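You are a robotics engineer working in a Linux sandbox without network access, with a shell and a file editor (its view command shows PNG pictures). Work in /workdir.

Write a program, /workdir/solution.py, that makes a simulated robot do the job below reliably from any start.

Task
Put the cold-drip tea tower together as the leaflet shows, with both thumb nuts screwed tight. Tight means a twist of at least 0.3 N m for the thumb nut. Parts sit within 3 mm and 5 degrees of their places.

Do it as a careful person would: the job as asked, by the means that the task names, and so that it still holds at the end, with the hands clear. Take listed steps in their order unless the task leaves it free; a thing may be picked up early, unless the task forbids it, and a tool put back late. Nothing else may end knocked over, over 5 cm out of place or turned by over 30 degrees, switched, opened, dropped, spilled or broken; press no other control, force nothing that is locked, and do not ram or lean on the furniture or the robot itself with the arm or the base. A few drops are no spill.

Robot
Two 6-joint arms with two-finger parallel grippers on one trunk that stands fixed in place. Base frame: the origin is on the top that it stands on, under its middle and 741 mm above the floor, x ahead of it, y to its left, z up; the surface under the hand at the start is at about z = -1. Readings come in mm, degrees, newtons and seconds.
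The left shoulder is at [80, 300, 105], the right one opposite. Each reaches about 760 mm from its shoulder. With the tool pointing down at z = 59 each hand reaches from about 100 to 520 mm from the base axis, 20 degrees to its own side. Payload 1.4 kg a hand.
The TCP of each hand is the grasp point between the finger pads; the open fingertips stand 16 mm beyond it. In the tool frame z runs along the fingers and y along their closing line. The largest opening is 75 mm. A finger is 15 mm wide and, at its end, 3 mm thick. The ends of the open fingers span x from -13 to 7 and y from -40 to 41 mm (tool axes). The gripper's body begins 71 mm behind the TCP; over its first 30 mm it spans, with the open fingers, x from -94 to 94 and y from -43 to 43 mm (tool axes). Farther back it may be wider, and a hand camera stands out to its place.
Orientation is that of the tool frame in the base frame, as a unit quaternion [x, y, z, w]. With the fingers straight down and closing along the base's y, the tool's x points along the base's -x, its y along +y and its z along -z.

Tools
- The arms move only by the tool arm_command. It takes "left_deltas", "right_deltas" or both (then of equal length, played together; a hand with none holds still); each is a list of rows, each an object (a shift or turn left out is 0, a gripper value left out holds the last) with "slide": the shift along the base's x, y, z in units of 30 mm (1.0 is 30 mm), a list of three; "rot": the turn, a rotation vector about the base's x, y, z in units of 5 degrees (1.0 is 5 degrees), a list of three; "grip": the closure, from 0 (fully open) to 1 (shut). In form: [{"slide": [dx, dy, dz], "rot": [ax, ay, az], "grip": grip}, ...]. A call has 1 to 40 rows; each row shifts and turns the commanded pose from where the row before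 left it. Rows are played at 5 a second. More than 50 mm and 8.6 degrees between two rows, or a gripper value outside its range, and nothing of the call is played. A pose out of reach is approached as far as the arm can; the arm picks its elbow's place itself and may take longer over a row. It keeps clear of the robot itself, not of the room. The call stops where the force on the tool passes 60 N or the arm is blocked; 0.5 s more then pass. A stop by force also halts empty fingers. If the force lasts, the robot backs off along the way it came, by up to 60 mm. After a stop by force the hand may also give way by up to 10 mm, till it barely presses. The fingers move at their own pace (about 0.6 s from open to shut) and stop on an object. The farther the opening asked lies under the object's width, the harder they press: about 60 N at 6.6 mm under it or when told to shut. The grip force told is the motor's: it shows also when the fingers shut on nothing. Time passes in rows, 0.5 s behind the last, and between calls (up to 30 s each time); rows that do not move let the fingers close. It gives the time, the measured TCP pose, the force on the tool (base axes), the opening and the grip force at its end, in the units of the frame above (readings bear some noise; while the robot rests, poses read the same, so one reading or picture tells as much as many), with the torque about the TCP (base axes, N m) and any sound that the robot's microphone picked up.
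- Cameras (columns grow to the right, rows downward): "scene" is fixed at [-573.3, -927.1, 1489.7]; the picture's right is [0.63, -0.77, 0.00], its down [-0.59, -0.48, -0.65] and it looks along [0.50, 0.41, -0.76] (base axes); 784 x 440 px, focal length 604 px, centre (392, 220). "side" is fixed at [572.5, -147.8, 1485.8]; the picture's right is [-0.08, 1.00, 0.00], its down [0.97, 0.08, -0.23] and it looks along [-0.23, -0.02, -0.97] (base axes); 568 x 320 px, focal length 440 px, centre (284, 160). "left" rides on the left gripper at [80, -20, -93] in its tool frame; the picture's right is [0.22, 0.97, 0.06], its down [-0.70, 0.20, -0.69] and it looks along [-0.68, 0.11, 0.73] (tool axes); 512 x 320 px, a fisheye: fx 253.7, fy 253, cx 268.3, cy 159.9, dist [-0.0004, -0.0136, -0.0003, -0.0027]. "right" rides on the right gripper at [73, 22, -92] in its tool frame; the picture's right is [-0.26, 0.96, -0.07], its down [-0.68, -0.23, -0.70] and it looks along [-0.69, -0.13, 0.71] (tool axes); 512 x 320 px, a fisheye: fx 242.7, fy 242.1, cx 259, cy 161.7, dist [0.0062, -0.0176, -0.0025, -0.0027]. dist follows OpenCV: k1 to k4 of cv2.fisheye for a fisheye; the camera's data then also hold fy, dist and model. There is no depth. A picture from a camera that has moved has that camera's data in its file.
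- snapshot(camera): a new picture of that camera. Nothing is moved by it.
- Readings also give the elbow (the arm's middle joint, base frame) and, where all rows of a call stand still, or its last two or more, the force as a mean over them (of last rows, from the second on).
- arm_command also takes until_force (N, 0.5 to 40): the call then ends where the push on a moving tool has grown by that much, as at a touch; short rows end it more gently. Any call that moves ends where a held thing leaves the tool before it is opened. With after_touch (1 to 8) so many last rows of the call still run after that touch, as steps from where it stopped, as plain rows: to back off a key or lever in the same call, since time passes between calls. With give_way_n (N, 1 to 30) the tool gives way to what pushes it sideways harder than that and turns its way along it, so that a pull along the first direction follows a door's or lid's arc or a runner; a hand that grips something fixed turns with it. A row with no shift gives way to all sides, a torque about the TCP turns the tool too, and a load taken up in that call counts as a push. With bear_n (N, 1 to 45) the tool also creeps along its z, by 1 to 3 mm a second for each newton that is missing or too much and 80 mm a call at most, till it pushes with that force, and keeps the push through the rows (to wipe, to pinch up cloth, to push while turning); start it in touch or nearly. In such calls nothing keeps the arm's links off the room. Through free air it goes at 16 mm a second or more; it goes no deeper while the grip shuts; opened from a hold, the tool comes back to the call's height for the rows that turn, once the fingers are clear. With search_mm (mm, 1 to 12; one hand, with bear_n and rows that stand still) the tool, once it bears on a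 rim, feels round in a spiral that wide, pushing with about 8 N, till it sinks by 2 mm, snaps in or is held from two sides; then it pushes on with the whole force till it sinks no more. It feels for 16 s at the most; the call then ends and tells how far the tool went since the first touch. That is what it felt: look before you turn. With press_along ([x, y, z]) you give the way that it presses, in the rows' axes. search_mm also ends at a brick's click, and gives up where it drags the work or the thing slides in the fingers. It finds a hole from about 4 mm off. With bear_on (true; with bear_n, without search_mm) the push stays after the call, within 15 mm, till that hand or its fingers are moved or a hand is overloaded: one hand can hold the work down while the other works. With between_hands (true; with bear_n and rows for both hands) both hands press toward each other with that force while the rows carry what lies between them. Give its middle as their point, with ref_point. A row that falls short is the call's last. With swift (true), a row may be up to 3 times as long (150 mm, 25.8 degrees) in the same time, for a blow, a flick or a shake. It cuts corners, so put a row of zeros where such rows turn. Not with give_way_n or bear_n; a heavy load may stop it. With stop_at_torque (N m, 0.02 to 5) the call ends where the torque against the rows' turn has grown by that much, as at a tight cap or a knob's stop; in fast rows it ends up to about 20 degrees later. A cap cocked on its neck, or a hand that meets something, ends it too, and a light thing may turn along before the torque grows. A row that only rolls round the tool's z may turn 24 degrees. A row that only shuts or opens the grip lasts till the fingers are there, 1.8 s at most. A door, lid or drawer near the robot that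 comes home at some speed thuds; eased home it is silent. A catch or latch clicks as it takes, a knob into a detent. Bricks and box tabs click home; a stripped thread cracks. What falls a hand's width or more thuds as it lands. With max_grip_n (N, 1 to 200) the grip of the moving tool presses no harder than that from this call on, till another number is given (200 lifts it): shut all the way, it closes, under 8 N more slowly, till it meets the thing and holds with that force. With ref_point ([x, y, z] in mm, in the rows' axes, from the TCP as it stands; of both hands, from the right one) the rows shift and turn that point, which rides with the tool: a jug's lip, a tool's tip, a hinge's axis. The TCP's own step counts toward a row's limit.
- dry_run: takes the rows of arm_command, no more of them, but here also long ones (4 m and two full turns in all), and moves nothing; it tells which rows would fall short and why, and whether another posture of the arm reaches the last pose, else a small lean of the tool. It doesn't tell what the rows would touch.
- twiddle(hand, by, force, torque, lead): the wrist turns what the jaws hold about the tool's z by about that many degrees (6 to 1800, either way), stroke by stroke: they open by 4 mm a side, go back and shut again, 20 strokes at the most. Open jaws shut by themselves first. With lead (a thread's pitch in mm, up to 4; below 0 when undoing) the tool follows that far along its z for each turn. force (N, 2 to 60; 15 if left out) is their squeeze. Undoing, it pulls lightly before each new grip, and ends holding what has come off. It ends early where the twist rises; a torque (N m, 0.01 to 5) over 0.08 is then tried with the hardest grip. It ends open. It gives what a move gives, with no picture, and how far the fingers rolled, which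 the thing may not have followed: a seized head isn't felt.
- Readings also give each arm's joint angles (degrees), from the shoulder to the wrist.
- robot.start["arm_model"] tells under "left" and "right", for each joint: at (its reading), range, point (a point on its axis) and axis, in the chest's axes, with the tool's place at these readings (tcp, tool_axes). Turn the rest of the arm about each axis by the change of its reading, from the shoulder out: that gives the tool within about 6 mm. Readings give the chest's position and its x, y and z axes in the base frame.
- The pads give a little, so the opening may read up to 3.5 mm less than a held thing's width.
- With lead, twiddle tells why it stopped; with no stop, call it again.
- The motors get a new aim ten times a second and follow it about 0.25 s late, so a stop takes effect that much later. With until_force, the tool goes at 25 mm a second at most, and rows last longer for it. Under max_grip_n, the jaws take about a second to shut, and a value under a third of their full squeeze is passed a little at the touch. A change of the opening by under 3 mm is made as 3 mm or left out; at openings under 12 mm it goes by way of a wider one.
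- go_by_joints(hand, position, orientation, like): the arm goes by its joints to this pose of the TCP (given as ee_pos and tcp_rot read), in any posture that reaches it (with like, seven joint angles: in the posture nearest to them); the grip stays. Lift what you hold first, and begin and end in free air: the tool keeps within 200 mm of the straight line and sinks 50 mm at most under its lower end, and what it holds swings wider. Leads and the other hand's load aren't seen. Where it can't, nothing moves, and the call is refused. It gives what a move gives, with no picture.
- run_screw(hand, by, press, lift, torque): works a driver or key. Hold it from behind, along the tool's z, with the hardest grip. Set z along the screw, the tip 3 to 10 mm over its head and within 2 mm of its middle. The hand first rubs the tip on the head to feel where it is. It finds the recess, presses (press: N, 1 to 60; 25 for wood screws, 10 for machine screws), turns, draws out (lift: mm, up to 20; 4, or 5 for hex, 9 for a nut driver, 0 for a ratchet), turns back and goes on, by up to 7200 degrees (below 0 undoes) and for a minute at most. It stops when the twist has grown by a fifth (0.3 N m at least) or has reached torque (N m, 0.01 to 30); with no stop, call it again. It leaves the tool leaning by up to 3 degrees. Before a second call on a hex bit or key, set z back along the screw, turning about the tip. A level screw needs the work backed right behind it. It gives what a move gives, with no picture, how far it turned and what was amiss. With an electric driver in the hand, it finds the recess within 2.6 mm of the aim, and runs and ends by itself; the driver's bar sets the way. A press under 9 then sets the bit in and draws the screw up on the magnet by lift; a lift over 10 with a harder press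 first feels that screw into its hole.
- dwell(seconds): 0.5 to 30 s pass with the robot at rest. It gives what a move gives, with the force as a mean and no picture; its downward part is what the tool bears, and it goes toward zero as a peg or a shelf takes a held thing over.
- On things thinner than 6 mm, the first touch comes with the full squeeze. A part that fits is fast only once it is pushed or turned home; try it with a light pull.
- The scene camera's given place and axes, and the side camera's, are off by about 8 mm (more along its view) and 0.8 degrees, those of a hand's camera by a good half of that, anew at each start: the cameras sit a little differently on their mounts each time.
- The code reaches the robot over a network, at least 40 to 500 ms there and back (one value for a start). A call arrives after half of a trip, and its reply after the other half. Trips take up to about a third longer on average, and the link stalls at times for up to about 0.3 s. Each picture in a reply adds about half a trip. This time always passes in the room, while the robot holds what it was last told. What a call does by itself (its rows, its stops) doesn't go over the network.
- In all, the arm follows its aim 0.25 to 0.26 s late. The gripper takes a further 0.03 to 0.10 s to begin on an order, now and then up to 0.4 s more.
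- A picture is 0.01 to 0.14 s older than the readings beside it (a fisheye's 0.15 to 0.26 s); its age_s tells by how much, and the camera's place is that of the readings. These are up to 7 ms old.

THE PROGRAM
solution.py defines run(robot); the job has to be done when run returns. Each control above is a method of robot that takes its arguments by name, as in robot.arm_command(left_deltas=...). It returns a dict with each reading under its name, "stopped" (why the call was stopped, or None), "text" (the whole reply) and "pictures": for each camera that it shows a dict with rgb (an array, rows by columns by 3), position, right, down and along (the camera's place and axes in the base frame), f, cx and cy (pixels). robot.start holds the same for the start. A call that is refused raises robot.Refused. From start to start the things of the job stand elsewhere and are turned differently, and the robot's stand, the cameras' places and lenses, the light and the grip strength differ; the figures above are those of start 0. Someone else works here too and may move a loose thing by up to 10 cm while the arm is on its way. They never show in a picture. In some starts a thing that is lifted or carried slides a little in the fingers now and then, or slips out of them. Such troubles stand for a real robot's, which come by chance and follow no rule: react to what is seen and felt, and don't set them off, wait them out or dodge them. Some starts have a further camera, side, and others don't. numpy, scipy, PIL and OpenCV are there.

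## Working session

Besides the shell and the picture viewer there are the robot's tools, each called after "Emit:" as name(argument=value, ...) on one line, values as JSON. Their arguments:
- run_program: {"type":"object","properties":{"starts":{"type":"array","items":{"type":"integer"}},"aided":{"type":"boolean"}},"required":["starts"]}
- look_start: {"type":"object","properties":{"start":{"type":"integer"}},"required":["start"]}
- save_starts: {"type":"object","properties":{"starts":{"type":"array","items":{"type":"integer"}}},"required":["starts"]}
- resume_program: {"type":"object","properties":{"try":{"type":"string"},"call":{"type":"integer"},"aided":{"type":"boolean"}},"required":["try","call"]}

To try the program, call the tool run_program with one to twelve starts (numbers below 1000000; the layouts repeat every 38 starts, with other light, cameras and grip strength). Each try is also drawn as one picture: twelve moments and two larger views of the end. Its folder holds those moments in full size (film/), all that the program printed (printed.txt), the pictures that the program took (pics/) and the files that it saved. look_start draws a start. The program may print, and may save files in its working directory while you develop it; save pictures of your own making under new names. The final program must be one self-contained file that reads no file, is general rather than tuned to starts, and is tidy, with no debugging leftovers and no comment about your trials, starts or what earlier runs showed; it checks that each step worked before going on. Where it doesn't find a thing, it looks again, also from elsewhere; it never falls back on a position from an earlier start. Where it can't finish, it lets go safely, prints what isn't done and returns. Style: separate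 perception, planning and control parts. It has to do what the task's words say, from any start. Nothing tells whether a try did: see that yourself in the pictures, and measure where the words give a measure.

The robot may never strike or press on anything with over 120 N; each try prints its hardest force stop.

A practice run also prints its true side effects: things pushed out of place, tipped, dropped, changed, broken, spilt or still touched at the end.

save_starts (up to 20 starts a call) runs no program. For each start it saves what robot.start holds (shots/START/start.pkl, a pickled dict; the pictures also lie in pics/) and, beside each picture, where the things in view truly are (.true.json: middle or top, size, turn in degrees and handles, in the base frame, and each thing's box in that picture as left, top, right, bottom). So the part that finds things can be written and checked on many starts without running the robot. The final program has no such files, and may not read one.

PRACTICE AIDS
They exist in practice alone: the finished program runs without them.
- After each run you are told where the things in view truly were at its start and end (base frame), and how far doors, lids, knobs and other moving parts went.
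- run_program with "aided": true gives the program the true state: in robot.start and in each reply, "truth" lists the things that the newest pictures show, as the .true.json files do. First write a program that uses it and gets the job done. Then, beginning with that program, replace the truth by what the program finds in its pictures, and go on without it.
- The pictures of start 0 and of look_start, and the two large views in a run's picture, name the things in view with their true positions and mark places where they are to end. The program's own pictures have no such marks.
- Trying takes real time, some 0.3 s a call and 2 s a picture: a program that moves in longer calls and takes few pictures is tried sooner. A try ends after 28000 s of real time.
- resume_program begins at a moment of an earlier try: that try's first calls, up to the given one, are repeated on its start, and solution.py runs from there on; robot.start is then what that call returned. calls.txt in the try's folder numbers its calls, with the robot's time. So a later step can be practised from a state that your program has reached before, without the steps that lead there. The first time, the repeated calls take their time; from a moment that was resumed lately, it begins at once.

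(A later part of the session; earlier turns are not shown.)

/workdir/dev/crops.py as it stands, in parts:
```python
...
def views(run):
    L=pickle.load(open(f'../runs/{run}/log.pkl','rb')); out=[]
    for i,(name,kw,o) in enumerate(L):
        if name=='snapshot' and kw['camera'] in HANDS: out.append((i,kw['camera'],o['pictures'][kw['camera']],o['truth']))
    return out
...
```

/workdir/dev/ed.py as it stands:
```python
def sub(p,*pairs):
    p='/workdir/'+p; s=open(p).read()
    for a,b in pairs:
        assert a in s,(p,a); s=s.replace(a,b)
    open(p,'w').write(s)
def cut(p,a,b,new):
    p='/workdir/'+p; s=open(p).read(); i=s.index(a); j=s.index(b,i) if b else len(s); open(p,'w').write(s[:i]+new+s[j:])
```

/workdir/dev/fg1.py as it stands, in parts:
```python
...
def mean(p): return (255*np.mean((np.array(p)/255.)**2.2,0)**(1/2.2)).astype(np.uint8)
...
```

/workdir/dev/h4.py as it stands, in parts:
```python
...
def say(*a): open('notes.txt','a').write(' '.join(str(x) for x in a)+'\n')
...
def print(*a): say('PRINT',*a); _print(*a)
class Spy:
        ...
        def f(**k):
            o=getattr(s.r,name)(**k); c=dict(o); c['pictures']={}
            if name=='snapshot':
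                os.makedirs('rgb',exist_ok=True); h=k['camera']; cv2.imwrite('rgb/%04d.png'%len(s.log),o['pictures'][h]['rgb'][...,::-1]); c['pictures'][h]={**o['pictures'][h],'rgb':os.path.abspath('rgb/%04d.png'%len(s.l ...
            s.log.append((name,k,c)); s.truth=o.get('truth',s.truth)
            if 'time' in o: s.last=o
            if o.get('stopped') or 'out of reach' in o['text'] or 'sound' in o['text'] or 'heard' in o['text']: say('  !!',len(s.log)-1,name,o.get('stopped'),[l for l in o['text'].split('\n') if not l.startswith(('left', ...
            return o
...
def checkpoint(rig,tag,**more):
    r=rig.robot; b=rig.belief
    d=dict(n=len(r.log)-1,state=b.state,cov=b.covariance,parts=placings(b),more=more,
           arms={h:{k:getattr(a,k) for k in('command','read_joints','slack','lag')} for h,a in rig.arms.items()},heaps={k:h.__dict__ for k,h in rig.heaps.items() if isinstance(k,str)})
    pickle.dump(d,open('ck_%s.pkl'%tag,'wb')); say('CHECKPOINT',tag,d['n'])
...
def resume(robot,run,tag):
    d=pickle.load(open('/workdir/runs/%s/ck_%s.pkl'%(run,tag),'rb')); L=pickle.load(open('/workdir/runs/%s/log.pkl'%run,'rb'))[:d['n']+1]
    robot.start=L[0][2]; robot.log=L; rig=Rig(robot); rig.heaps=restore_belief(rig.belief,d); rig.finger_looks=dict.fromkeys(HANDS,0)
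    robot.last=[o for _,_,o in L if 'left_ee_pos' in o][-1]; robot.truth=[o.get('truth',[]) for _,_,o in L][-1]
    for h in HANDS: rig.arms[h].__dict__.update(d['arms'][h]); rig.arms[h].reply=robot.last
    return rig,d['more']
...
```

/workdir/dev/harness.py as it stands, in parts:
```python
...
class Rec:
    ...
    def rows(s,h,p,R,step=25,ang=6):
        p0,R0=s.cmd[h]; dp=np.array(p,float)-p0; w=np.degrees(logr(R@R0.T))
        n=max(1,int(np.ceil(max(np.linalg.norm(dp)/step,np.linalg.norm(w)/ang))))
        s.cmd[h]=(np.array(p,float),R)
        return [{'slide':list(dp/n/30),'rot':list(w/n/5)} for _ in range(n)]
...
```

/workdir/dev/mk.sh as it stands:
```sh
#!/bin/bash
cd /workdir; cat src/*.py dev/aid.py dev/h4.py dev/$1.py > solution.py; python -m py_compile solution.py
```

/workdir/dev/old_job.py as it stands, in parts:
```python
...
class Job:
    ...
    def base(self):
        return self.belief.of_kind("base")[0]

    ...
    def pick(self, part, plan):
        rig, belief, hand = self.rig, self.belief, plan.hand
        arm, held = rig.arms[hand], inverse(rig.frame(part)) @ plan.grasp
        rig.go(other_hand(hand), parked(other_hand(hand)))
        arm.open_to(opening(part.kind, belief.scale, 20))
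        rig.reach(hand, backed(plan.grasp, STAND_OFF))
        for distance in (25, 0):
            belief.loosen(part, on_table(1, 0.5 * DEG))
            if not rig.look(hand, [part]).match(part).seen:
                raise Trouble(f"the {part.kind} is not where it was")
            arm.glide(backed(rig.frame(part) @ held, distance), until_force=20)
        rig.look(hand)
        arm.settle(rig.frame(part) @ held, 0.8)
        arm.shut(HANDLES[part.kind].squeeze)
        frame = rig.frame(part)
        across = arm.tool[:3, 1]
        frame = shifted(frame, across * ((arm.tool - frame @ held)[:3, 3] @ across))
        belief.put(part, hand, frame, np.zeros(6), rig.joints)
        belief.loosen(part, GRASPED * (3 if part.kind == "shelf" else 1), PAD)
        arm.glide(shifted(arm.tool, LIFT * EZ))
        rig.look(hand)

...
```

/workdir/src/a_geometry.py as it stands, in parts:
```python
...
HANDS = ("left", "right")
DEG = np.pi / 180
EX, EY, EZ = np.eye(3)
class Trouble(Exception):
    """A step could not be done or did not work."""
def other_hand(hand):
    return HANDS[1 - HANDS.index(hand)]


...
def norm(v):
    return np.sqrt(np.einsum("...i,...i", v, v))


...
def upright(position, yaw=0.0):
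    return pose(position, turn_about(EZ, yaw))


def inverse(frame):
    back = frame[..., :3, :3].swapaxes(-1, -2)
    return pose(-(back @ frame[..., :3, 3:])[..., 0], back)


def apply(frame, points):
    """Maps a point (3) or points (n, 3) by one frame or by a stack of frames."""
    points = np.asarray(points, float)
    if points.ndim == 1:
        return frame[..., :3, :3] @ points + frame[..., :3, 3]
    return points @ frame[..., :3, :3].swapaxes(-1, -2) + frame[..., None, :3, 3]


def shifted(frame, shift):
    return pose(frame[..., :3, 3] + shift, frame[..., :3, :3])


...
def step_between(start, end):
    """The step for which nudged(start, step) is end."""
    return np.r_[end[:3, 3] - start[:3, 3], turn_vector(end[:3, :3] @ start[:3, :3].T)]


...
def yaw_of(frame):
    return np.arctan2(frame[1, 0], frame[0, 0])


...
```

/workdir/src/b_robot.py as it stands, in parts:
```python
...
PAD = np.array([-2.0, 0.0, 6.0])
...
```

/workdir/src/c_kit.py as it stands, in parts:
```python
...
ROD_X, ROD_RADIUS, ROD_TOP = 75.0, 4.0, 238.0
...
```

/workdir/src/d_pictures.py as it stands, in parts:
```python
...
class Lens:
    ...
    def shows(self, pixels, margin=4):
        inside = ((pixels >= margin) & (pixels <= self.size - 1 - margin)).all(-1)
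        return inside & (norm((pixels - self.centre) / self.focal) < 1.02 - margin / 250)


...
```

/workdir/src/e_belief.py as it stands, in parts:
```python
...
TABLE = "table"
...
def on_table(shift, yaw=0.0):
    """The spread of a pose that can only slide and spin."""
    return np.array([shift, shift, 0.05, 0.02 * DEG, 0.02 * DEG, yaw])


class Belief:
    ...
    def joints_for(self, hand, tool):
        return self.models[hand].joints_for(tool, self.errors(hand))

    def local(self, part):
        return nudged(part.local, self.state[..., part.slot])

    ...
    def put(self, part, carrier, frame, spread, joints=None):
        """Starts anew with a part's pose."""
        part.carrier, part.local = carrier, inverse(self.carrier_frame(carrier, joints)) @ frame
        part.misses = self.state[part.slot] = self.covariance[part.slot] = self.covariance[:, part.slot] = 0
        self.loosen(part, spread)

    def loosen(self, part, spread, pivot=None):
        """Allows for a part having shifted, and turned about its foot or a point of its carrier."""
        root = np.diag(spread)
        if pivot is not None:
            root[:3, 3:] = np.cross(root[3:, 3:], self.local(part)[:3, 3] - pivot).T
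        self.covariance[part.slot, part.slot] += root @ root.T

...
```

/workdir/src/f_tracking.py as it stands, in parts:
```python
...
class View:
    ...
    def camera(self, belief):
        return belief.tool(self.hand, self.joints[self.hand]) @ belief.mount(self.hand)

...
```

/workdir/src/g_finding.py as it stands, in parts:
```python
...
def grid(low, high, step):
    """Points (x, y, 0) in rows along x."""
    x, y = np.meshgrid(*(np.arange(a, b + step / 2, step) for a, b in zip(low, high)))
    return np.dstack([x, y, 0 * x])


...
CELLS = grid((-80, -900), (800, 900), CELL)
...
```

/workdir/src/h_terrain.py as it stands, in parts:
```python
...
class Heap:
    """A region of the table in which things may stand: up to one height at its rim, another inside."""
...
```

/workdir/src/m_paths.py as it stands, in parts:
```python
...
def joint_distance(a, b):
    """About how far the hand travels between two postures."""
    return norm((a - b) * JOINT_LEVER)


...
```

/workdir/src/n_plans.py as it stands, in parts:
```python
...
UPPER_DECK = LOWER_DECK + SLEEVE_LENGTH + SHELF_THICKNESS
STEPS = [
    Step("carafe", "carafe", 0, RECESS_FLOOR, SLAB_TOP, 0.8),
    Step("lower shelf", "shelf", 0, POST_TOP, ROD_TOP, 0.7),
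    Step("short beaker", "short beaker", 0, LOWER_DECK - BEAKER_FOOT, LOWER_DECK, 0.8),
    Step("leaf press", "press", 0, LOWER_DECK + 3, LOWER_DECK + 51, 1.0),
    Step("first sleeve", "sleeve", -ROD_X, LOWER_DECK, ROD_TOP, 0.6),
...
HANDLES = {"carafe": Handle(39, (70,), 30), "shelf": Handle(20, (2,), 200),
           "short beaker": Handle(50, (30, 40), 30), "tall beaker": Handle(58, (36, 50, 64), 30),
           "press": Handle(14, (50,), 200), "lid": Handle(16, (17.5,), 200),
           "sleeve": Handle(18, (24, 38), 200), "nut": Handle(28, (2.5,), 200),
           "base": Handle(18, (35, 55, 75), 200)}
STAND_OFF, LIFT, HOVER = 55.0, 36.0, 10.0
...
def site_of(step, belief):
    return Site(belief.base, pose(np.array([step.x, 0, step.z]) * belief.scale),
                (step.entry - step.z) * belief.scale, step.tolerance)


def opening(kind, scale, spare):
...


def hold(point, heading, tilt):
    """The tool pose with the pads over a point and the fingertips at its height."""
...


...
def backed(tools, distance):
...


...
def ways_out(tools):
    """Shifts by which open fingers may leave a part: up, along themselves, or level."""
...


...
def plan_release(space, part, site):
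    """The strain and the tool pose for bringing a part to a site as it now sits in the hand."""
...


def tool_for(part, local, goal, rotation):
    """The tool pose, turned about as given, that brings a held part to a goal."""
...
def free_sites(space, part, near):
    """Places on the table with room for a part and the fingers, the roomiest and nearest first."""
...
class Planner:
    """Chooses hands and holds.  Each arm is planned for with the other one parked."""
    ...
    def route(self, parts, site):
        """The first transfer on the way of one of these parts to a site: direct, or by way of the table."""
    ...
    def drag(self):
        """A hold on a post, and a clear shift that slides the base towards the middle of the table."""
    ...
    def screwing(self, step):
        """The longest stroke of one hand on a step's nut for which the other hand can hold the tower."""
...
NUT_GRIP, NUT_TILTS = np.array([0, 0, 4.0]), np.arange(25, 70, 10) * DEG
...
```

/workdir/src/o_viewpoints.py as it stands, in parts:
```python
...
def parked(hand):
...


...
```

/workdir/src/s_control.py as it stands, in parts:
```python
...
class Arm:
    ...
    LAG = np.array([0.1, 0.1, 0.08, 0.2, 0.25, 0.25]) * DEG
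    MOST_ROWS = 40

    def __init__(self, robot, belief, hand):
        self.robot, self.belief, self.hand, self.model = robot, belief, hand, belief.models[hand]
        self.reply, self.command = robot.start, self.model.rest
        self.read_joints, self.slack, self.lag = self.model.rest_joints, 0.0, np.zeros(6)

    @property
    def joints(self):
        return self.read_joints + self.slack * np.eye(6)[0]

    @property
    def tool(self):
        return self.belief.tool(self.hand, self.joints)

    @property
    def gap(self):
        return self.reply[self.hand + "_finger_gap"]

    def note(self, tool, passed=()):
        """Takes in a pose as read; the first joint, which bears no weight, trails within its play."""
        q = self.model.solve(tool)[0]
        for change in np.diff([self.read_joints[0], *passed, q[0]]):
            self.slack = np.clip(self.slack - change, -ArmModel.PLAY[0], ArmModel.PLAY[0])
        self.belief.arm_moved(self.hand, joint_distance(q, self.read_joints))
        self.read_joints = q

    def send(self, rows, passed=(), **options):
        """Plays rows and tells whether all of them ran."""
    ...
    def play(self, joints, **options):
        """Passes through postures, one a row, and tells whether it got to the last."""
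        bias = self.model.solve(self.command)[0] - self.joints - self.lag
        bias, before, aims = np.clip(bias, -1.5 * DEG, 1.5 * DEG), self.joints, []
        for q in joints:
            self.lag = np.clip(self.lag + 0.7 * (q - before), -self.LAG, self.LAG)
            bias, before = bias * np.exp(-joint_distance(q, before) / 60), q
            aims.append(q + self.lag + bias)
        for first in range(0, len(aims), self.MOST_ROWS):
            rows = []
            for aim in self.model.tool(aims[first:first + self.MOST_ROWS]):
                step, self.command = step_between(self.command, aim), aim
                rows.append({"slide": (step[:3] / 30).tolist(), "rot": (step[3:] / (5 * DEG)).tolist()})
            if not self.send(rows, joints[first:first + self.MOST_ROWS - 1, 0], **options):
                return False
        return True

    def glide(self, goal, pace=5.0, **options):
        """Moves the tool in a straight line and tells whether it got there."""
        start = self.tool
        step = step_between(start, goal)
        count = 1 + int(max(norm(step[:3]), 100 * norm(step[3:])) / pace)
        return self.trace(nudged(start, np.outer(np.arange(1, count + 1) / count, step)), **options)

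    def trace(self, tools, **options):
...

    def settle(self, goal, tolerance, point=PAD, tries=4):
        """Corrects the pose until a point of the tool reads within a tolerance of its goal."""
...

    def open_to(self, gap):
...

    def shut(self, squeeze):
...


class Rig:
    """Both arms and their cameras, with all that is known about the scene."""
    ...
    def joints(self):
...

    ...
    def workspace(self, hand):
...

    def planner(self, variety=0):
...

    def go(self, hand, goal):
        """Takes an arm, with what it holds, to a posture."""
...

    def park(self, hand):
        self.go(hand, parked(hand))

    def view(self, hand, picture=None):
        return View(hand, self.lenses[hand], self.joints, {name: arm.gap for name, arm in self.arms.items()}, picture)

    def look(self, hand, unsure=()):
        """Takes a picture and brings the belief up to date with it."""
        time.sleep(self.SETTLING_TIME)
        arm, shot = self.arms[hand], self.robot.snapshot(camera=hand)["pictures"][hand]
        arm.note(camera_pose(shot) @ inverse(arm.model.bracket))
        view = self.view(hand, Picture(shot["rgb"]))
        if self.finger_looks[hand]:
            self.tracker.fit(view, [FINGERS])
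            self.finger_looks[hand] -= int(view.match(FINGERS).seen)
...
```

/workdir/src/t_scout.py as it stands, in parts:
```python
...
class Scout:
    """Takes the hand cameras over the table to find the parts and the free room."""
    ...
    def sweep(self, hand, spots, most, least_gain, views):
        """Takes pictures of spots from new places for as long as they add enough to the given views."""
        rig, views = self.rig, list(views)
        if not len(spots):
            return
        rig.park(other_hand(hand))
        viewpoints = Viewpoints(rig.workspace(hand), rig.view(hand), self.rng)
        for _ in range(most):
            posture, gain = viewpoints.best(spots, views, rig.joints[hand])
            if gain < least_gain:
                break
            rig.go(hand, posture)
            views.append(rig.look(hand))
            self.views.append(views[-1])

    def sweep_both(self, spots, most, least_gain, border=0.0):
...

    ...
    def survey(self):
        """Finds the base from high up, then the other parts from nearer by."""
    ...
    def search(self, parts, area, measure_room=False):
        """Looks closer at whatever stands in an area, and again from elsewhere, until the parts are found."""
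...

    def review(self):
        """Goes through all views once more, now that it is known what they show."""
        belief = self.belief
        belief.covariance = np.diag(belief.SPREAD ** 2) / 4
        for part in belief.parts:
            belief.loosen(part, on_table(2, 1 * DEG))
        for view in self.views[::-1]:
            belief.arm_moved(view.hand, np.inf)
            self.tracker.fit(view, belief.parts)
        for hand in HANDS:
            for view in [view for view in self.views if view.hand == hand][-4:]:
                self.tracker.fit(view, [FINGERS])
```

```bash
cd /workdir/dev; python - <<'E'
from ed import *
cut('src/s_control.py','        for first in range(0, len(aims)','    def glide(','''        rows, command = [], self.command
        for aim in self.model.tool(aims):
            step, command = step_between(command, aim), aim
            count = 1 + int(max(norm(step[:3]) / 49, norm(step[3:]) / (8.5 * DEG)))
            rows += count * [{"slide": (step[:3] / count / 30).tolist(), "rot": (step[3:] / count / (5 * DEG)).tolist()}]
        self.command = command
        return all(self.send(rows[i:i + self.MOST_ROWS], joints[i:i + self.MOST_ROWS - 1, 0], **options)
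                   for i in range(0, len(rows), self.MOST_ROWS))

''')
sub('src/s_control.py',('''    def note(self''','''    @property
    def twist(self):
        """The torque against a clockwise turn, seen from above."""
        return self.reply[self.hand + "_moment"][2]

    def note(self'''),
('''    def park(self, hand):
        self.go(hand, parked(hand))
''','''    def park(self, hand):
        self.go(hand, parked(hand))

    def withdraw(self, hand):
        """Takes open fingers away from what they stand at, by the clearest straight way."""
        arm, space = self.arms[hand], self.workspace(hand)
        ways = np.array(ways_out(arm.tool))
        tools = shifted(arm.tool, np.r_[ways, (ways[:1] + ways[1:]) / 2][:, None] * np.linspace(0.2, 1.8, 9)[:, None])
        q, room = self.belief.joints_for(hand, tools)
        margins = space.margins(q.reshape(-1, 6), arm.gap) + [0, 0, 0, 0, 20, 20]
        margins = np.where(room > 0, margins.min(1).reshape(room.shape), -99)
        merit = 3 * np.minimum.accumulate(margins, 1).clip(None, 4) + margins.clip(None, 20) + 0.1 * np.arange(9)
        arm.glide(tools.reshape(-1, 4, 4)[merit.argmax()])
'''))
cut('src/t_scout.py','    def review(','    def review(','''    def find_again(self, part, last_seen):
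        """Looks round the place from which a part has gone."""
        rig, belief = self.rig, self.belief
        reach = 130 + part.shape.radius
        parts = [each for each in belief.parts if (part.kind, each.kind, each.carrier) == ("board", "sleeve", TABLE)]
        height = 350 if part is belief.base else self.TALLEST_PART
        for each in [part] + parts:
            each.carrier = None
        rig.heaps["unseen parts"] = Heap(norm((CELLS - last_seen)[..., :2]) < reach, height, height)
        area = grid(last_seen[:2] - reach, last_seen[:2] + reach, reach / 4).reshape(-1, 3)
        self.views = []
        try:
            self.sweep_both(area, 3, 0.08 * len(area), border=100)
            self.search([part] + parts, 2 * area - last_seen * [1, 1, 0])
        finally:
            del rig.heaps["unseen parts"]

''')
sub('src/t_scout.py',('''        rig.park(other_hand(hand))
        viewpoints''','''        rig.park(other_hand(hand))
        viewpoints'''))
E
cat > ../src/u_handling.py <<'E'


# =============================================================================
# Control: picking, placing, and screwing
# =============================================================================

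class Gone(Trouble):
    """A part is not where it was believed to be."""

    def __init__(self, part):
        super().__init__(f"the {part.kind} is not where it was")
        self.part = part


class Handler:
    """Carries out planned transfers under the hand's own camera."""

    GRASPED = np.array([0.8, 0.5, 0.8, 0.7 * DEG, 2 * DEG, 0.7 * DEG])
    SEATED = np.array([0.8, 0.8, 1.5, 1 * DEG, 1 * DEG, 0.5 * DEG])
    PROBE = 6.0

    def __init__(self, rig):
        self.rig, self.belief = rig, rig.belief

    def grips(self, hand, kind):
        """Whether the fingers stand as far apart as they do on this kind of part."""
        return -6 < self.rig.arms[hand].gap - HANDLES[kind].width * self.belief.scale < 6

    def reach_over(self, hand, tool, heights):
        """Goes to the first of some heights over a pose at which the arm is at ease."""
        tools = shifted(tool, np.outer(heights, EZ))
        strain = self.rig.workspace(hand).strain(tools, self.rig.arms[hand].gap)
        self.rig.reach(hand, tools[np.append(strain[:-1] < 1.5, True).argmax()])

    def find(self, hand, part):
        """Looks at a part that the hand is coming to, and tells whether it shows."""
        before = self.rig.frame(part)
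        self.belief.loosen(part, on_table(1, 0.5 * DEG))
        match = self.rig.look(hand, [part]).match(part)
        if match.missed:
            raise Gone(part)
        if norm((self.rig.frame(part) - before)[:3, 3]) > 10:
            raise Trouble(f"the {part.kind} has shifted")
        return match.seen

    def pick(self, plan):
        rig, belief, hand, part = self.rig, self.belief, plan.hand, plan.part
        arm, held = rig.arms[hand], inverse(rig.frame(part)) @ plan.grasp
        rig.park(other_hand(hand))
        arm.open_to(opening(part.kind, belief.scale, 20))
        self.reach_over(hand, backed(plan.grasp, STAND_OFF), (60, 30, 0))
        seen = self.find(hand, part)
        rig.reach(hand, backed(rig.frame(part) @ held, STAND_OFF))
        for distance in (30, 0):
            if not arm.glide(backed(rig.frame(part) @ held, distance), until_force=20):
                raise Trouble(f"the hand met something near the {part.kind}")
            seen |= self.find(hand, part)
        if not seen:
            raise Gone(part)
        arm.settle(rig.frame(part) @ held, 0.8)
        arm.shut(HANDLES[part.kind].squeeze)
        if not self.grips(hand, part.kind):
            arm.open_to(opening(part.kind, belief.scale, 20))
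            raise Trouble(f"the fingers did not close properly on the {part.kind}")
        frame, across = rig.frame(part), arm.tool[:3, 1]
        frame = shifted(frame, across * ((arm.tool - frame @ held)[:3, 3] @ across))
        belief.put(part, hand, frame, np.zeros(6), rig.joints)
        belief.loosen(part, self.GRASPED * (3 if part.kind == "shelf" else 1), PAD)
        for _ in range(2):
            short = LIFT - (rig.frame(part) - frame)[2, 3]
            if short > 8:
                arm.glide(shifted(arm.tool, short * EZ))
                self.watch(hand)

    def watch(self, hand):
        """Looks how the held part sits now."""
        part = self.rig.held(hand)
        if not self.grips(hand, part.kind):
            raise Gone(part)
        self.rig.look(hand)

    def place(self, hand, site):
        """Brings the held part down on a site and lets go of it."""
        rig, belief, part = self.rig, self.belief, self.rig.held(hand)
        strain, release = plan_release(rig.workspace(hand), part, site)
        if not np.isfinite(strain):
            raise Trouble(f"the {part.kind} cannot be put in place as it is held")
        self.reach_over(hand, release, site.drop + np.array([35, 22, HOVER]))
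        fitting = Fitting(self, hand, site, release[:3, :3])
        try:
            fitting.enter()
            fitting.lower()
        except Trouble:
            if self.grips(hand, part.kind):
                fitting.move(site.drop + HOVER, 4)
                raise
            if not fitting.entered:
                raise
        self.let_go(hand, site)

    def let_go(self, hand, site):
        rig, belief, part = self.rig, self.belief, self.rig.held(hand)
        frame = rig.frame(part)
        rig.arms[hand].open_to(opening(part.kind, belief.scale, 14))
        if site.carrier == TABLE:
            belief.put(part, TABLE, upright((*frame[:2, 3], belief.level), yaw_of(frame)), on_table(2, 1 * DEG))
        else:
            belief.put(part, site.carrier, site.frame(belief), self.SEATED)
            belief.loosen(belief.base, on_table(0.5, 0.3 * DEG))
        rig.withdraw(hand)
        rig.look(hand, [part])

    def set_down(self, hand):
        """Puts the held part on a free place of the table."""
        rig, part = self.rig, self.rig.held(hand)
        space = rig.workspace(hand)
        for site in free_sites(space, part, Planner.MIDDLE + (150 if hand == "left" else -150) * EY):
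            if np.isfinite(plan_release(space, part, site)[0]):
                return self.place(hand, site)
        raise Trouble(f"there is no room to put the {part.kind} down")

    def take_post(self, plan, squeeze):
        rig, belief, arm = self.rig, self.belief, self.rig.arms[plan.hand]
        held = inverse(rig.frame(belief.base)) @ plan.tool
        rig.park(other_hand(plan.hand))
        arm.open_to(opening("base", belief.scale, 20))
        rig.reach(plan.hand, shifted(plan.tool, plan.way_out))
        for share in (0.4, 0):
            self.find(plan.hand, belief.base)
            if not arm.glide(shifted(rig.frame(belief.base) @ held, share * plan.way_out), until_force=20):
                raise Trouble("the hand met something near the post")
        self.find(plan.hand, belief.base)
        arm.settle(rig.frame(belief.base) @ held, 0.7)
        arm.shut(squeeze)
        belief.loosen(belief.base, on_table(1, 0.5 * DEG))
        if not self.grips(plan.hand, "base"):
            self.leave_post(plan)
            raise Trouble("the fingers did not close properly on the post")

    def leave_post(self, plan):
        arm = self.rig.arms[plan.hand]
        arm.open_to(opening("base", self.belief.scale, 20))
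        arm.glide(shifted(arm.tool, plan.way_out))
        self.belief.loosen(self.belief.base, on_table(1, 0.5 * DEG))
        self.rig.look(plan.hand)

    def drag_base(self, plan, shift):
        """Slides the tower over the table by one of its posts."""
        belief, arm = self.belief, self.rig.arms[plan.hand]
        self.take_post(plan, 200)
        start = arm.tool
        try:
            for share in (0.5, 1):
                before = arm.tool
                arm.glide(shifted(start, share * shift), 2, until_force=35)
                belief.base.local = shifted(belief.base.local, (arm.tool - before)[:3, 3] * [1, 1, 0])
                belief.loosen(belief.base, on_table(3, 2 * DEG))
                self.rig.look(plan.hand)
        finally:
            self.leave_post(plan)


class Fitting:
    """Lines a held part up with its site and lowers it, looking after each move."""

    def __init__(self, handler, hand, site, rotation):
        self.handler, self.rig, self.belief = handler, handler.rig, handler.belief
        self.hand, self.arm, self.part = hand, self.rig.arms[hand], self.rig.held(hand)
        self.site, self.rotation = site, rotation
        self.aside, self.entered = np.zeros(3), False

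    def tool_at(self, height):
        goal = shifted(self.site.frame(self.belief), self.aside + height * EZ)
        return tool_for(self.part, self.belief.local(self.part), goal, self.rotation)

    def misfit(self):
        """How far the part's foot, or each hole of a shelf, is from its place."""
        frame, goal = self.rig.frame(self.part), self.site.frame(self.belief)
        points = np.outer([-ROD_X, ROD_X] if self.part.kind == "shelf" else [0], EX) * self.belief.scale
        return apply(frame, points) - apply(goal, points * np.sign(frame[:3, 0] @ goal[:3, 0])) - self.aside

    def move(self, height, pace, **options):
        """Takes the part to a height over its place, and tells how much higher it has stayed."""
        self.arm.glide(self.tool_at(height), pace, **options)
        if self.site.carrier != TABLE and height < self.site.drop:
            self.belief.loosen(self.belief.base, on_table(1.2, 0.6 * DEG))
        self.handler.watch(self.hand)
        return self.misfit()[:, 2].max() - height

    def line_up(self):
        site, height = self.site, self.site.drop + 3.5
        for _ in range(6):
            self.arm.glide(self.tool_at(height), 3, until_force=20)
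            self.arm.settle(self.tool_at(height), site.tolerance, self.belief.local(self.part)[:3, 3])
            self.handler.watch(self.hand)
            if norm(self.misfit()[:, :2]).max() < site.tolerance:
                break

    def enter(self):
        """Tries the part on its guide, and a little to the side if it does not go in."""
        self.handler.watch(self.hand)
        for aside in (0 * EX, 0 * EX, EX, -EX, EY, -EY):
            self.aside = 1.5 * aside
            self.line_up()
            depth = min(Handler.PROBE, self.site.drop)
            self.entered = not depth or self.move(self.site.drop - depth, 1.5, until_force=20) < depth - 2.5
            if self.entered:
                self.aside = np.zeros(3)
                return
        raise Trouble(f"the {self.part.kind} does not go in")

    def lower(self):
        """Slides the part down to its seat, easing it off where it sticks."""
        snags = 0
        while self.misfit()[:, 2].mean() > 1.5:
            height = self.misfit()[:, 2].mean()
            height = height - 40 if height > 48 else -1
            if self.move(height, 4 if height > 0 else 2.5, until_force=20) > 5:
                snags += 1
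                if snags > 3:
                    raise Trouble(f"the {self.part.kind} sticks above its seat")
                self.move(self.misfit()[:, 2].mean() + 3, 2)
            elif height < 0:
                break


class Screwer:
    """Turns a thumb nut down, stroke by stroke, while the other hand holds the tower."""

    RISING, TIGHT, ENOUGH = 0.24, 0.5, 0.42

    def __init__(self, handler, nut, stroke):
        self.handler, self.rig, self.belief = handler, handler.rig, handler.belief
        self.nut, self.stroke, self.arm = nut, stroke, handler.rig.arms[stroke.hand]
        self.gap, self.twists = opening("nut", self.belief.scale, 13), []

    def tools(self, spacing, lift=0.0):
        stroke, centre = self.stroke, self.rig.frame(self.nut)[:3, 3] + NUT_GRIP + lift * EZ
        headings = np.linspace(stroke.first, stroke.last, 2 + int((stroke.first - stroke.last) / spacing))
        return np.array([hold(centre, heading, stroke.tilt) for heading in headings])

    @property
    def height(self):
        """How far the nut still is above the shelf."""
        return self.belief.local(self.nut)[2, 3] - UPPER_DECK * self.belief.scale

    def grip(self):
        self.belief.loosen(self.nut, np.array([0, 0, 0.4, 0, 0, 0]))
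        self.belief.loosen(self.belief.base, on_table(0.6, 0.3 * DEG))
        self.rig.look(self.stroke.hand)
        self.arm.settle(self.tools(np.pi)[0], 0.8, tries=2)
        self.arm.shut(200)
        if not self.handler.grips(self.stroke.hand, "nut"):
            raise Trouble("the fingers did not close properly on the nut")

    def turn_freely(self):
        """One quick stroke; tells whether the nut still runs easily."""
        return self.arm.trace(self.tools(7 * DEG)[1:], stop_at_torque=0.2) and self.arm.twist < self.RISING

    def turn_with_feeling(self):
        """One stroke in small steps; tells whether the twist has stayed at that of a tight nut."""
        for tool in self.tools(5 * DEG)[1:]:
            self.arm.trace(tool[None])
            self.twists.append(self.arm.twist)
            if sum(self.twists[-3:]) > 3 * self.TIGHT:
                return True
        return sum(twist > self.ENOUGH for twist in self.twists[-40:]) >= 6

    def swing_back(self):
        self.arm.open_to(self.gap)
        tools = self.tools(7 * DEG)
        nearest = (tools[:, :3, :3] * self.arm.tool[:3, :3]).sum((1, 2)).argmax()
        self.arm.trace(tools[nearest::-1])

    def tighten(self):
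        rig, arm, hand, easy = self.rig, self.arm, self.stroke.hand, True
        arm.open_to(self.gap)
        rig.reach(hand, self.tools(np.pi, 25)[0])
        rig.look(hand)
        arm.glide(self.tools(np.pi)[0], 3, until_force=20)
        try:
            for _ in range(int(10 * 2 * np.pi / (self.stroke.first - self.stroke.last))):
                self.grip()
                if easy:
                    easy = self.turn_freely() or self.height > 2
                elif self.turn_with_feeling():
                    return
                self.swing_back()
            raise Trouble("the nut does not get tight")
        finally:
            arm.open_to(self.gap)
            rig.withdraw(hand)
E
cat > ../src/v_job.py <<'E'


# =============================================================================
# The job
# =============================================================================

class Job:
    """Goes through the leaflet's steps, checks each, and tries again after trouble."""

    TRIES = 7

    def __init__(self, rig):
        self.rig, self.belief = rig, rig.belief
        self.scout, self.handler = Scout(rig), Handler(rig)
        self.to_do = list(STEPS)

    def part_at(self, step):
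        seat = site_of(step, self.belief).local[:3, 3]
        return next((part for part in self.belief.parts if part.carrier is self.belief.base
                     and part.kind == step.kind and norm(self.belief.local(part)[:3, 3] - seat) < 30), None)

    def fit_part(self, step, variety):
        """Brings a part to a step's seat, by way of the table or with the tower pulled nearer if need be."""
        rig, site = self.rig, site_of(step, self.belief)
        for _ in range(8):
            parts = [part for part in self.belief.parts if part.kind == step.kind and part.carrier == TABLE]
            if not parts:
                raise Trouble(f"there is no {step.kind} on the table")
            plan = rig.planner(variety).route(parts, site)
            if plan is None:
                self.handler.drag_base(*rig.planner().drag())
                continue
            self.handler.pick(plan)
            self.handler.place(plan.hand, plan.site)
            if plan.site is site:
                return self.confirm(plan.hand, plan.part)
        raise Trouble(f"the {step.name} cannot be brought within reach")

    def confirm(self, hand, part):
        """Looks from further places at a part that did not show on its seat."""
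        for _ in range(3):
            if part.misses:
                seat = self.rig.frame(part)[:3, 3]
                self.scout.sweep(hand, seat + grid((-30, -30), (30, 30), 30).reshape(-1, 3), 1, 0, self.scout.views[-2:])
        if part.misses > 2:
            raise Gone(part)

    def screw(self, step, variety):
        for _ in range(4):
            plan = self.rig.planner(variety).screwing(step)
            if plan:
                self.handler.take_post(plan[0], 30)
                try:
                    return Screwer(self.handler, self.part_at(step), plan[1]).tighten()
                finally:
                    self.handler.leave_post(plan[0])
            self.handler.drag_base(*self.rig.planner().drag())
        raise Trouble(f"the {step.name} cannot be reached for turning")

    def recover(self, trouble):
        """Empties the hands, takes them clear, and looks for parts that have gone."""
        rig, gone = self.rig, [trouble.part] if isinstance(trouble, Gone) else []
        for hand in HANDS:
            part = rig.held(hand)
            if part and self.handler.grips(hand, part.kind):
                self.handler.set_down(hand)
            elif part:
                gone = [part]
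        places = {part: rig.frame(part)[:3, 3] for part in gone}
        for part in gone:
            part.carrier = None
        for hand in HANDS:
            if joint_distance(rig.joints[hand], parked(hand)) > 50:
                rig.withdraw(hand)
        for part in gone:
            self.scout.find_again(part, places[part])

    def carry_out(self, step):
        trouble = None
        for attempt in range(self.TRIES):
            try:
                if trouble:
                    self.recover(trouble)
                if not self.part_at(step):
                    self.fit_part(step, max(attempt - 1, 0))
                if step.kind == "nut":
                    self.screw(step, attempt)
                return
            except Trouble as error:
                trouble = error
                print(f"{step.name}: {error}")
        raise trouble

    def assemble(self):
        while self.to_do:
            self.carry_out(self.to_do[0])
            del self.to_do[0]
        for hand in HANDS:
            self.rig.park(hand)
E
cat > e3.py <<'E'
_co=Job.carry_out
def carry_out(s,step): checkpoint(s.rig,str(STEPS.index(step))); say('STEP',step.name,'t%.0f'%s.rig.robot.last['time'],'cpu%.0f'%time.process_time()); _co(s,step)
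Job.carry_out=carry_out
_pk=Handler.pick
def pick(s,p): say('pick',p.hand,'tilt %.0f cost %.1f'%(-np.arcsin(p.grasp[2,0])/DEG,p.cost),'to table' if p.site.carrier==TABLE else ''); _pk(s,p)
Handler.pick=pick
def tn(r):
    N=[t for t in r.truth if t['name']=='thumb nut' and t['centre'][2]>150]; B=[t for t in r.truth if 'base' in t['name']]
    return ' '.join('%d'%((t['yaw']-B[0]['yaw'])%360) for t in N) if B else ''
for nm in ('turn_freely','turn_with_feeling'):
    def w(s,f=getattr(Screwer,nm),nm=nm):
        n=len(s.twists); r=f(s); say('  ',nm,r,'h%.1f gap%.1f'%(s.height,s.arm.gap),' '.join('%d'%(100*t) for t in s.twists[n:] or [s.arm.twist]),'|',tn(s.rig.robot)); return r
    setattr(Screwer,nm,w)
RESUME=None
def main(robot):
    if RESUME: rig,_=resume(robot,*RESUME); job=Job(rig); job.to_do=STEPS[int(RESUME[1]):]
    else: rig=Rig(robot); job=Job(rig); job.scout.survey()
    job.assemble()
E
./mk.sh e3
```

```text
(no output)
```

Emit:
run_program(starts=[0,1,16,19], aided=true)

```text
start 0: the program ran to its end; ended at 376 s after 96 calls; force stops 0; side effects: none; picture: runs/022_start0/film.png
truly, at the start (base frame, mm): marble tower base middle [214.0, -149.0, 120.0], turned -172.0 degrees; glass carafe middle [506.0, -166.0, 44.0], turned -103.0 degrees; walnut shelf middle [172.0, 94.0, 5.0], turned -54.0 degrees; walnut shelf middle [324.0, 52.0, 5.0], turned 91.0 degrees; short glass beaker middle [383.0, -272.0, 33.0], turned 17.0 degrees; tall glass beaker middle [388.0, -471.0, 47.0], turned 129.0 degrees; leaf press middle [274.0, -392.0, 33.0], turned -44.0 degrees; walnut lid middle [159.0, -473.0, 15.0], turned -26.0 degrees; brass sleeve middle [300.0, 281.0, 51.0], turned -92.0 degrees; brass sleeve middle [366.0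, 278.0, 51.0], turned 131.0 degrees; thumb nut middle [556.0, 27.0, 11.0], turned 133.0 degrees; thumb nut middle [436.0, -20.0, 11.0], turned -104.0 degrees; peg board middle [344.0, 267.0, 13.0], turned -85.0 degrees; tea leaf carton middle [596.0, 313.0, 62.0], turned -76.0 degrees; leaflet middle [656.0, -470.0, 136.0], turned -92.0 degrees; ribbon carton middle [577.0, 693.0, 54.0], turned -85.0 degrees
truly, at the end (base frame, mm): marble tower base middle [214.0, -149.0, 120.0], turned -172.0 degrees; glass carafe middle [506.0, -166.0, 44.0], turned -103.0 degrees; walnut shelf middle [172.0, 94.0, 5.0], turned -54.0 degrees; walnut shelf middle [324.0, 52.0, 5.0], turned 91.0 degrees; short glass beaker middle [383.0, -272.0, 33.0], turned 17.0 degrees; tall glass beaker middle [388.0, -471.0, 47.0], turned 129.0 degrees; leaf press middle [274.0, -392.0, 33.0], turned -44.0 degrees; walnut lid middle [159.0, -473.0, 15.0], turned -26.0 degrees; brass sleeve middle [300.0, 281.0, 51.0], turned -92.0 degrees; brass sleeve middle [366.0, 278.0, 51.0], turned 131.0 degrees; thumb nut middle [556.0, 27.0, 11.0], turned 133.0 degrees; thumb nut middle [436.0, -20.0, 11.0], turned -104.0 degrees; peg board middle [344.0, 267.0, 13.0], turned -85.0 degrees
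       ~~~~~~~~~~~~~~~~^^
  File "solution.py", line 1980, in survey
    self.search(belief.kit[1:], self.WHOLE_TABLE, measure_room=True)
    ~~~~~~~~~~~^^^^^^^^^^^^^^^^^^^^^^^^^^^^^^^^^^^^^^^^^^^^^^^^^^^^^
  File "solution.py", line 2006, in search
    raise Trouble("not to be seen: " + ", ".join(part.kind for part in parts if not part.located))
<run_path>.Trouble: not to be seen: sleeve, sleeve

start 1: the program ran to its end; ended at 320 s after 85 calls; force stops 0; side effects: none; picture: runs/022_start1/film.png
truly, at the start (base frame, mm): marble tower base middle [262.0, -67.0, 115.0], turned -21.0 degrees; glass carafe middle [403.0, -258.0, 39.0], turned -67.0 degrees; walnut shelf middle [220.0, 162.0, 1.0], turned 36.0 degrees; walnut shelf middle [365.0, 197.0, 1.0], turned -88.0 degrees; short glass beaker middle [468.0, -138.0, 28.0], turned 105.0 degrees; tall glass beaker middle [149.0, -235.0, 42.0], turned -99.0 degrees; leaf press middle [301.0, -315.0, 28.0], turned -162.0 degrees; walnut lid middle [382.0, -470.0, 10.0], turned 74.0 degrees; brass sleeve middle [299.0, 314.0, 46.0], turned 60.0 degrees; brass sleeve middle [355.0, 328.0, 46.0], turned -54.0 degrees; thumb nut middle [468.0, 120.0, 6.0], turned 4.0 degrees; thumb nut middle [286.0, 57.0, 6.0], turned 111.0 degrees; peg board middle [337.0, 333.0, 9.0], turned -79.0 degrees; leaflet middle [645.0, -344.0, 128.0], turned -93.0 degrees; tea leaf carton middle [623.0, 415.0, 61.0], turned -91.0 degrees
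truly, at the end (base frame, mm): marble tower base middle [262.0, -67.0, 115.0], turned -21.0 degrees; glass carafe middle [403.0, -258.0, 39.0], turned -67.0 degrees; walnut shelf middle [220.0, 162.0, 1.0], turned 36.0 degrees; walnut shelf middle [365.0, 197.0, 1.0], turned -88.0 degrees; short glass beaker middle [468.0, -138.0, 28.0], turned 105.0 degrees; tall glass beaker middle [149.0, -235.0, 42.0], turned -99.0 degrees; leaf press middle [301.0, -315.0, 28.0], turned -162.0 degrees; walnut lid middle [382.0, -470.0, 10.0], turned 74.0 degrees; brass sleeve middle [299.0, 314.0, 46.0], turned 60.0 degrees; brass sleeve middle [355.0, 328.0, 46.0], turned -54.0 degrees; thumb nut middle [468.0, 120.0, 6.0], turned 4.0 degrees; thumb nut middle [286.0, 57.0, 6.0], turned 111.0 degrees
       ~~~~~~~~~~~~~~~~^^
  File "solution.py", line 1980, in survey
    self.search(belief.kit[1:], self.WHOLE_TABLE, measure_room=True)
    ~~~~~~~~~~~^^^^^^^^^^^^^^^^^^^^^^^^^^^^^^^^^^^^^^^^^^^^^^^^^^^^^
  File "solution.py", line 2006, in search
    raise Trouble("not to be seen: " + ", ".join(part.kind for part in parts if not part.located))
<run_path>.Trouble: not to be seen: sleeve, sleeve

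start 16: the program ran to its end; ended at 314 s after 89 calls; force stops 0; side effects: none; picture: runs/022_start16/film.png
truly, at the start (base frame, mm): marble tower base middle [192.0, -54.0, 105.0], turned -165.0 degrees; glass carafe middle [441.0, -152.0, 35.0], turned -48.0 degrees; walnut shelf middle [233.0, 157.0, -1.0], turned -87.0 degrees; walnut shelf middle [379.0, 179.0, -1.0], turned -54.0 degrees; short glass beaker middle [346.0, -211.0, 25.0], turned 108.0 degrees; tall glass beaker middle [232.0, -266.0, 38.0], turned 177.0 degrees; leaf press middle [472.0, -339.0, 25.0], turned -97.0 degrees; walnut lid middle [398.0, -428.0, 8.0], turned 108.0 degrees; brass sleeve middle [325.0, 308.0, 41.0], turned -6.0 degrees; brass sleeve middle [391.0, 315.0, 41.0], turned -113.0 degrees; thumb nut middle [478.0, 313.0, 4.0], turned 121.0 degrees; thumb nut middle [389.0, 2.0, 4.0], turned 20.0 degrees; peg board middle [364.0, 326.0, 7.0], turned -88.0 degrees; leaflet middle [625.0, -407.0, 125.0], turned -83.0 degrees; tea leaf carton middle [639.0, 367.0, 63.0], turned -82.0 degrees
truly, at the end (base frame, mm): marble tower base middle [192.0, -54.0, 105.0], turned -165.0 degrees; glass carafe middle [441.0, -152.0, 35.0], turned -48.0 degrees; walnut shelf middle [233.0, 157.0, -1.0], turned -87.0 degrees; walnut shelf middle [379.0, 179.0, -1.0], turned -54.0 degrees; short glass beaker middle [346.0, -211.0, 25.0], turned 108.0 degrees; tall glass beaker middle [232.0, -266.0, 38.0], turned 177.0 degrees; walnut lid middle [398.0, -428.0, 8.0], turned 108.0 degrees; brass sleeve middle [325.0, 308.0, 41.0], turned -6.0 degrees; brass sleeve middle [391.0, 315.0, 41.0], turned -113.0 degrees; thumb nut middle [478.0, 313.0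, 4.0], turned 121.0 degrees; thumb nut middle [389.0, 2.0, 4.0], turned 20.0 degrees
       ~~~~~~~~~~~~~~~~^^
  File "solution.py", line 1980, in survey
    self.search(belief.kit[1:], self.WHOLE_TABLE, measure_room=True)
    ~~~~~~~~~~~^^^^^^^^^^^^^^^^^^^^^^^^^^^^^^^^^^^^^^^^^^^^^^^^^^^^^
  File "solution.py", line 2006, in search
    raise Trouble("not to be seen: " + ", ".join(part.kind for part in parts if not part.located))
<run_path>.Trouble: not to be seen: sleeve, sleeve

start 19: the program ran to its end; ended at 298 s after 83 calls; force stops 0; side effects: none; picture: runs/022_start19/film.png
truly, at the start (base frame, mm): marble tower base middle [517.0, 13.0, 125.0], turned -163.0 degrees; glass carafe middle [207.0, 31.0, 45.0], turned 28.0 degrees; walnut shelf middle [219.0, 214.0, 4.0], turned -5.0 degrees; walnut shelf middle [423.0, 214.0, 4.0], turned -112.0 degrees; short glass beaker middle [344.0, -459.0, 33.0], turned -136.0 degrees; tall glass beaker middle [261.0, -69.0, 48.0], turned 27.0 degrees; leaf press middle [275.0, -439.0, 33.0], turned 150.0 degrees; walnut lid middle [375.0, -288.0, 14.0], turned -114.0 degrees; brass sleeve middle [305.0, 401.0, 52.0], turned -24.0 degrees; brass sleeve middle [402.0, 403.0, 52.0], turned -102.0 degrees; thumb nut middle [537.0, 343.0, 10.0], turned -136.0 degrees; thumb nut middle [291.0, 47.0, 10.0], turned -70.0 degrees; peg board middle [350.0, 399.0, 13.0], turned -76.0 degrees; leaflet middle [563.0, -415.0, 131.0], turned -98.0 degrees; tea leaf carton middle [694.0, 412.0, 62.0], turned -98.0 degrees
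truly, at the end (base frame, mm): marble tower base middle [517.0, 13.0, 125.0], turned -163.0 degrees; glass carafe middle [207.0, 31.0, 45.0], turned 28.0 degrees; walnut shelf middle [219.0, 214.0, 4.0], turned -5.0 degrees; walnut shelf middle [423.0, 214.0, 4.0], turned -112.0 degrees; short glass beaker middle [344.0, -459.0, 33.0], turned -136.0 degrees; tall glass beaker middle [261.0, -69.0, 48.0], turned 27.0 degrees; leaf press middle [275.0, -439.0, 33.0], turned 150.0 degrees; walnut lid middle [375.0, -288.0, 14.0], turned -114.0 degrees; brass sleeve middle [305.0, 401.0, 52.0], turned -24.0 degrees; brass sleeve middle [402.0, 403.0, 52.0], turned -102.0 degrees; thumb nut middle [537.0, 343.0, 10.0], turned -136.0 degrees; thumb nut middle [291.0, 47.0, 10.0], turned -70.0 degrees
       ~~~~~~~~~~~~~~~~^^
  File "solution.py", line 1980, in survey
    self.search(belief.kit[1:], self.WHOLE_TABLE, measure_room=True)
    ~~~~~~~~~~~^^^^^^^^^^^^^^^^^^^^^^^^^^^^^^^^^^^^^^^^^^^^^^^^^^^^^
  File "solution.py", line 2006, in search
    raise Trouble("not to be seen: " + ", ".join(part.kind for part in parts if not part.located))
<run_path>.Trouble: not to be seen: sleeve, sleeve
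```

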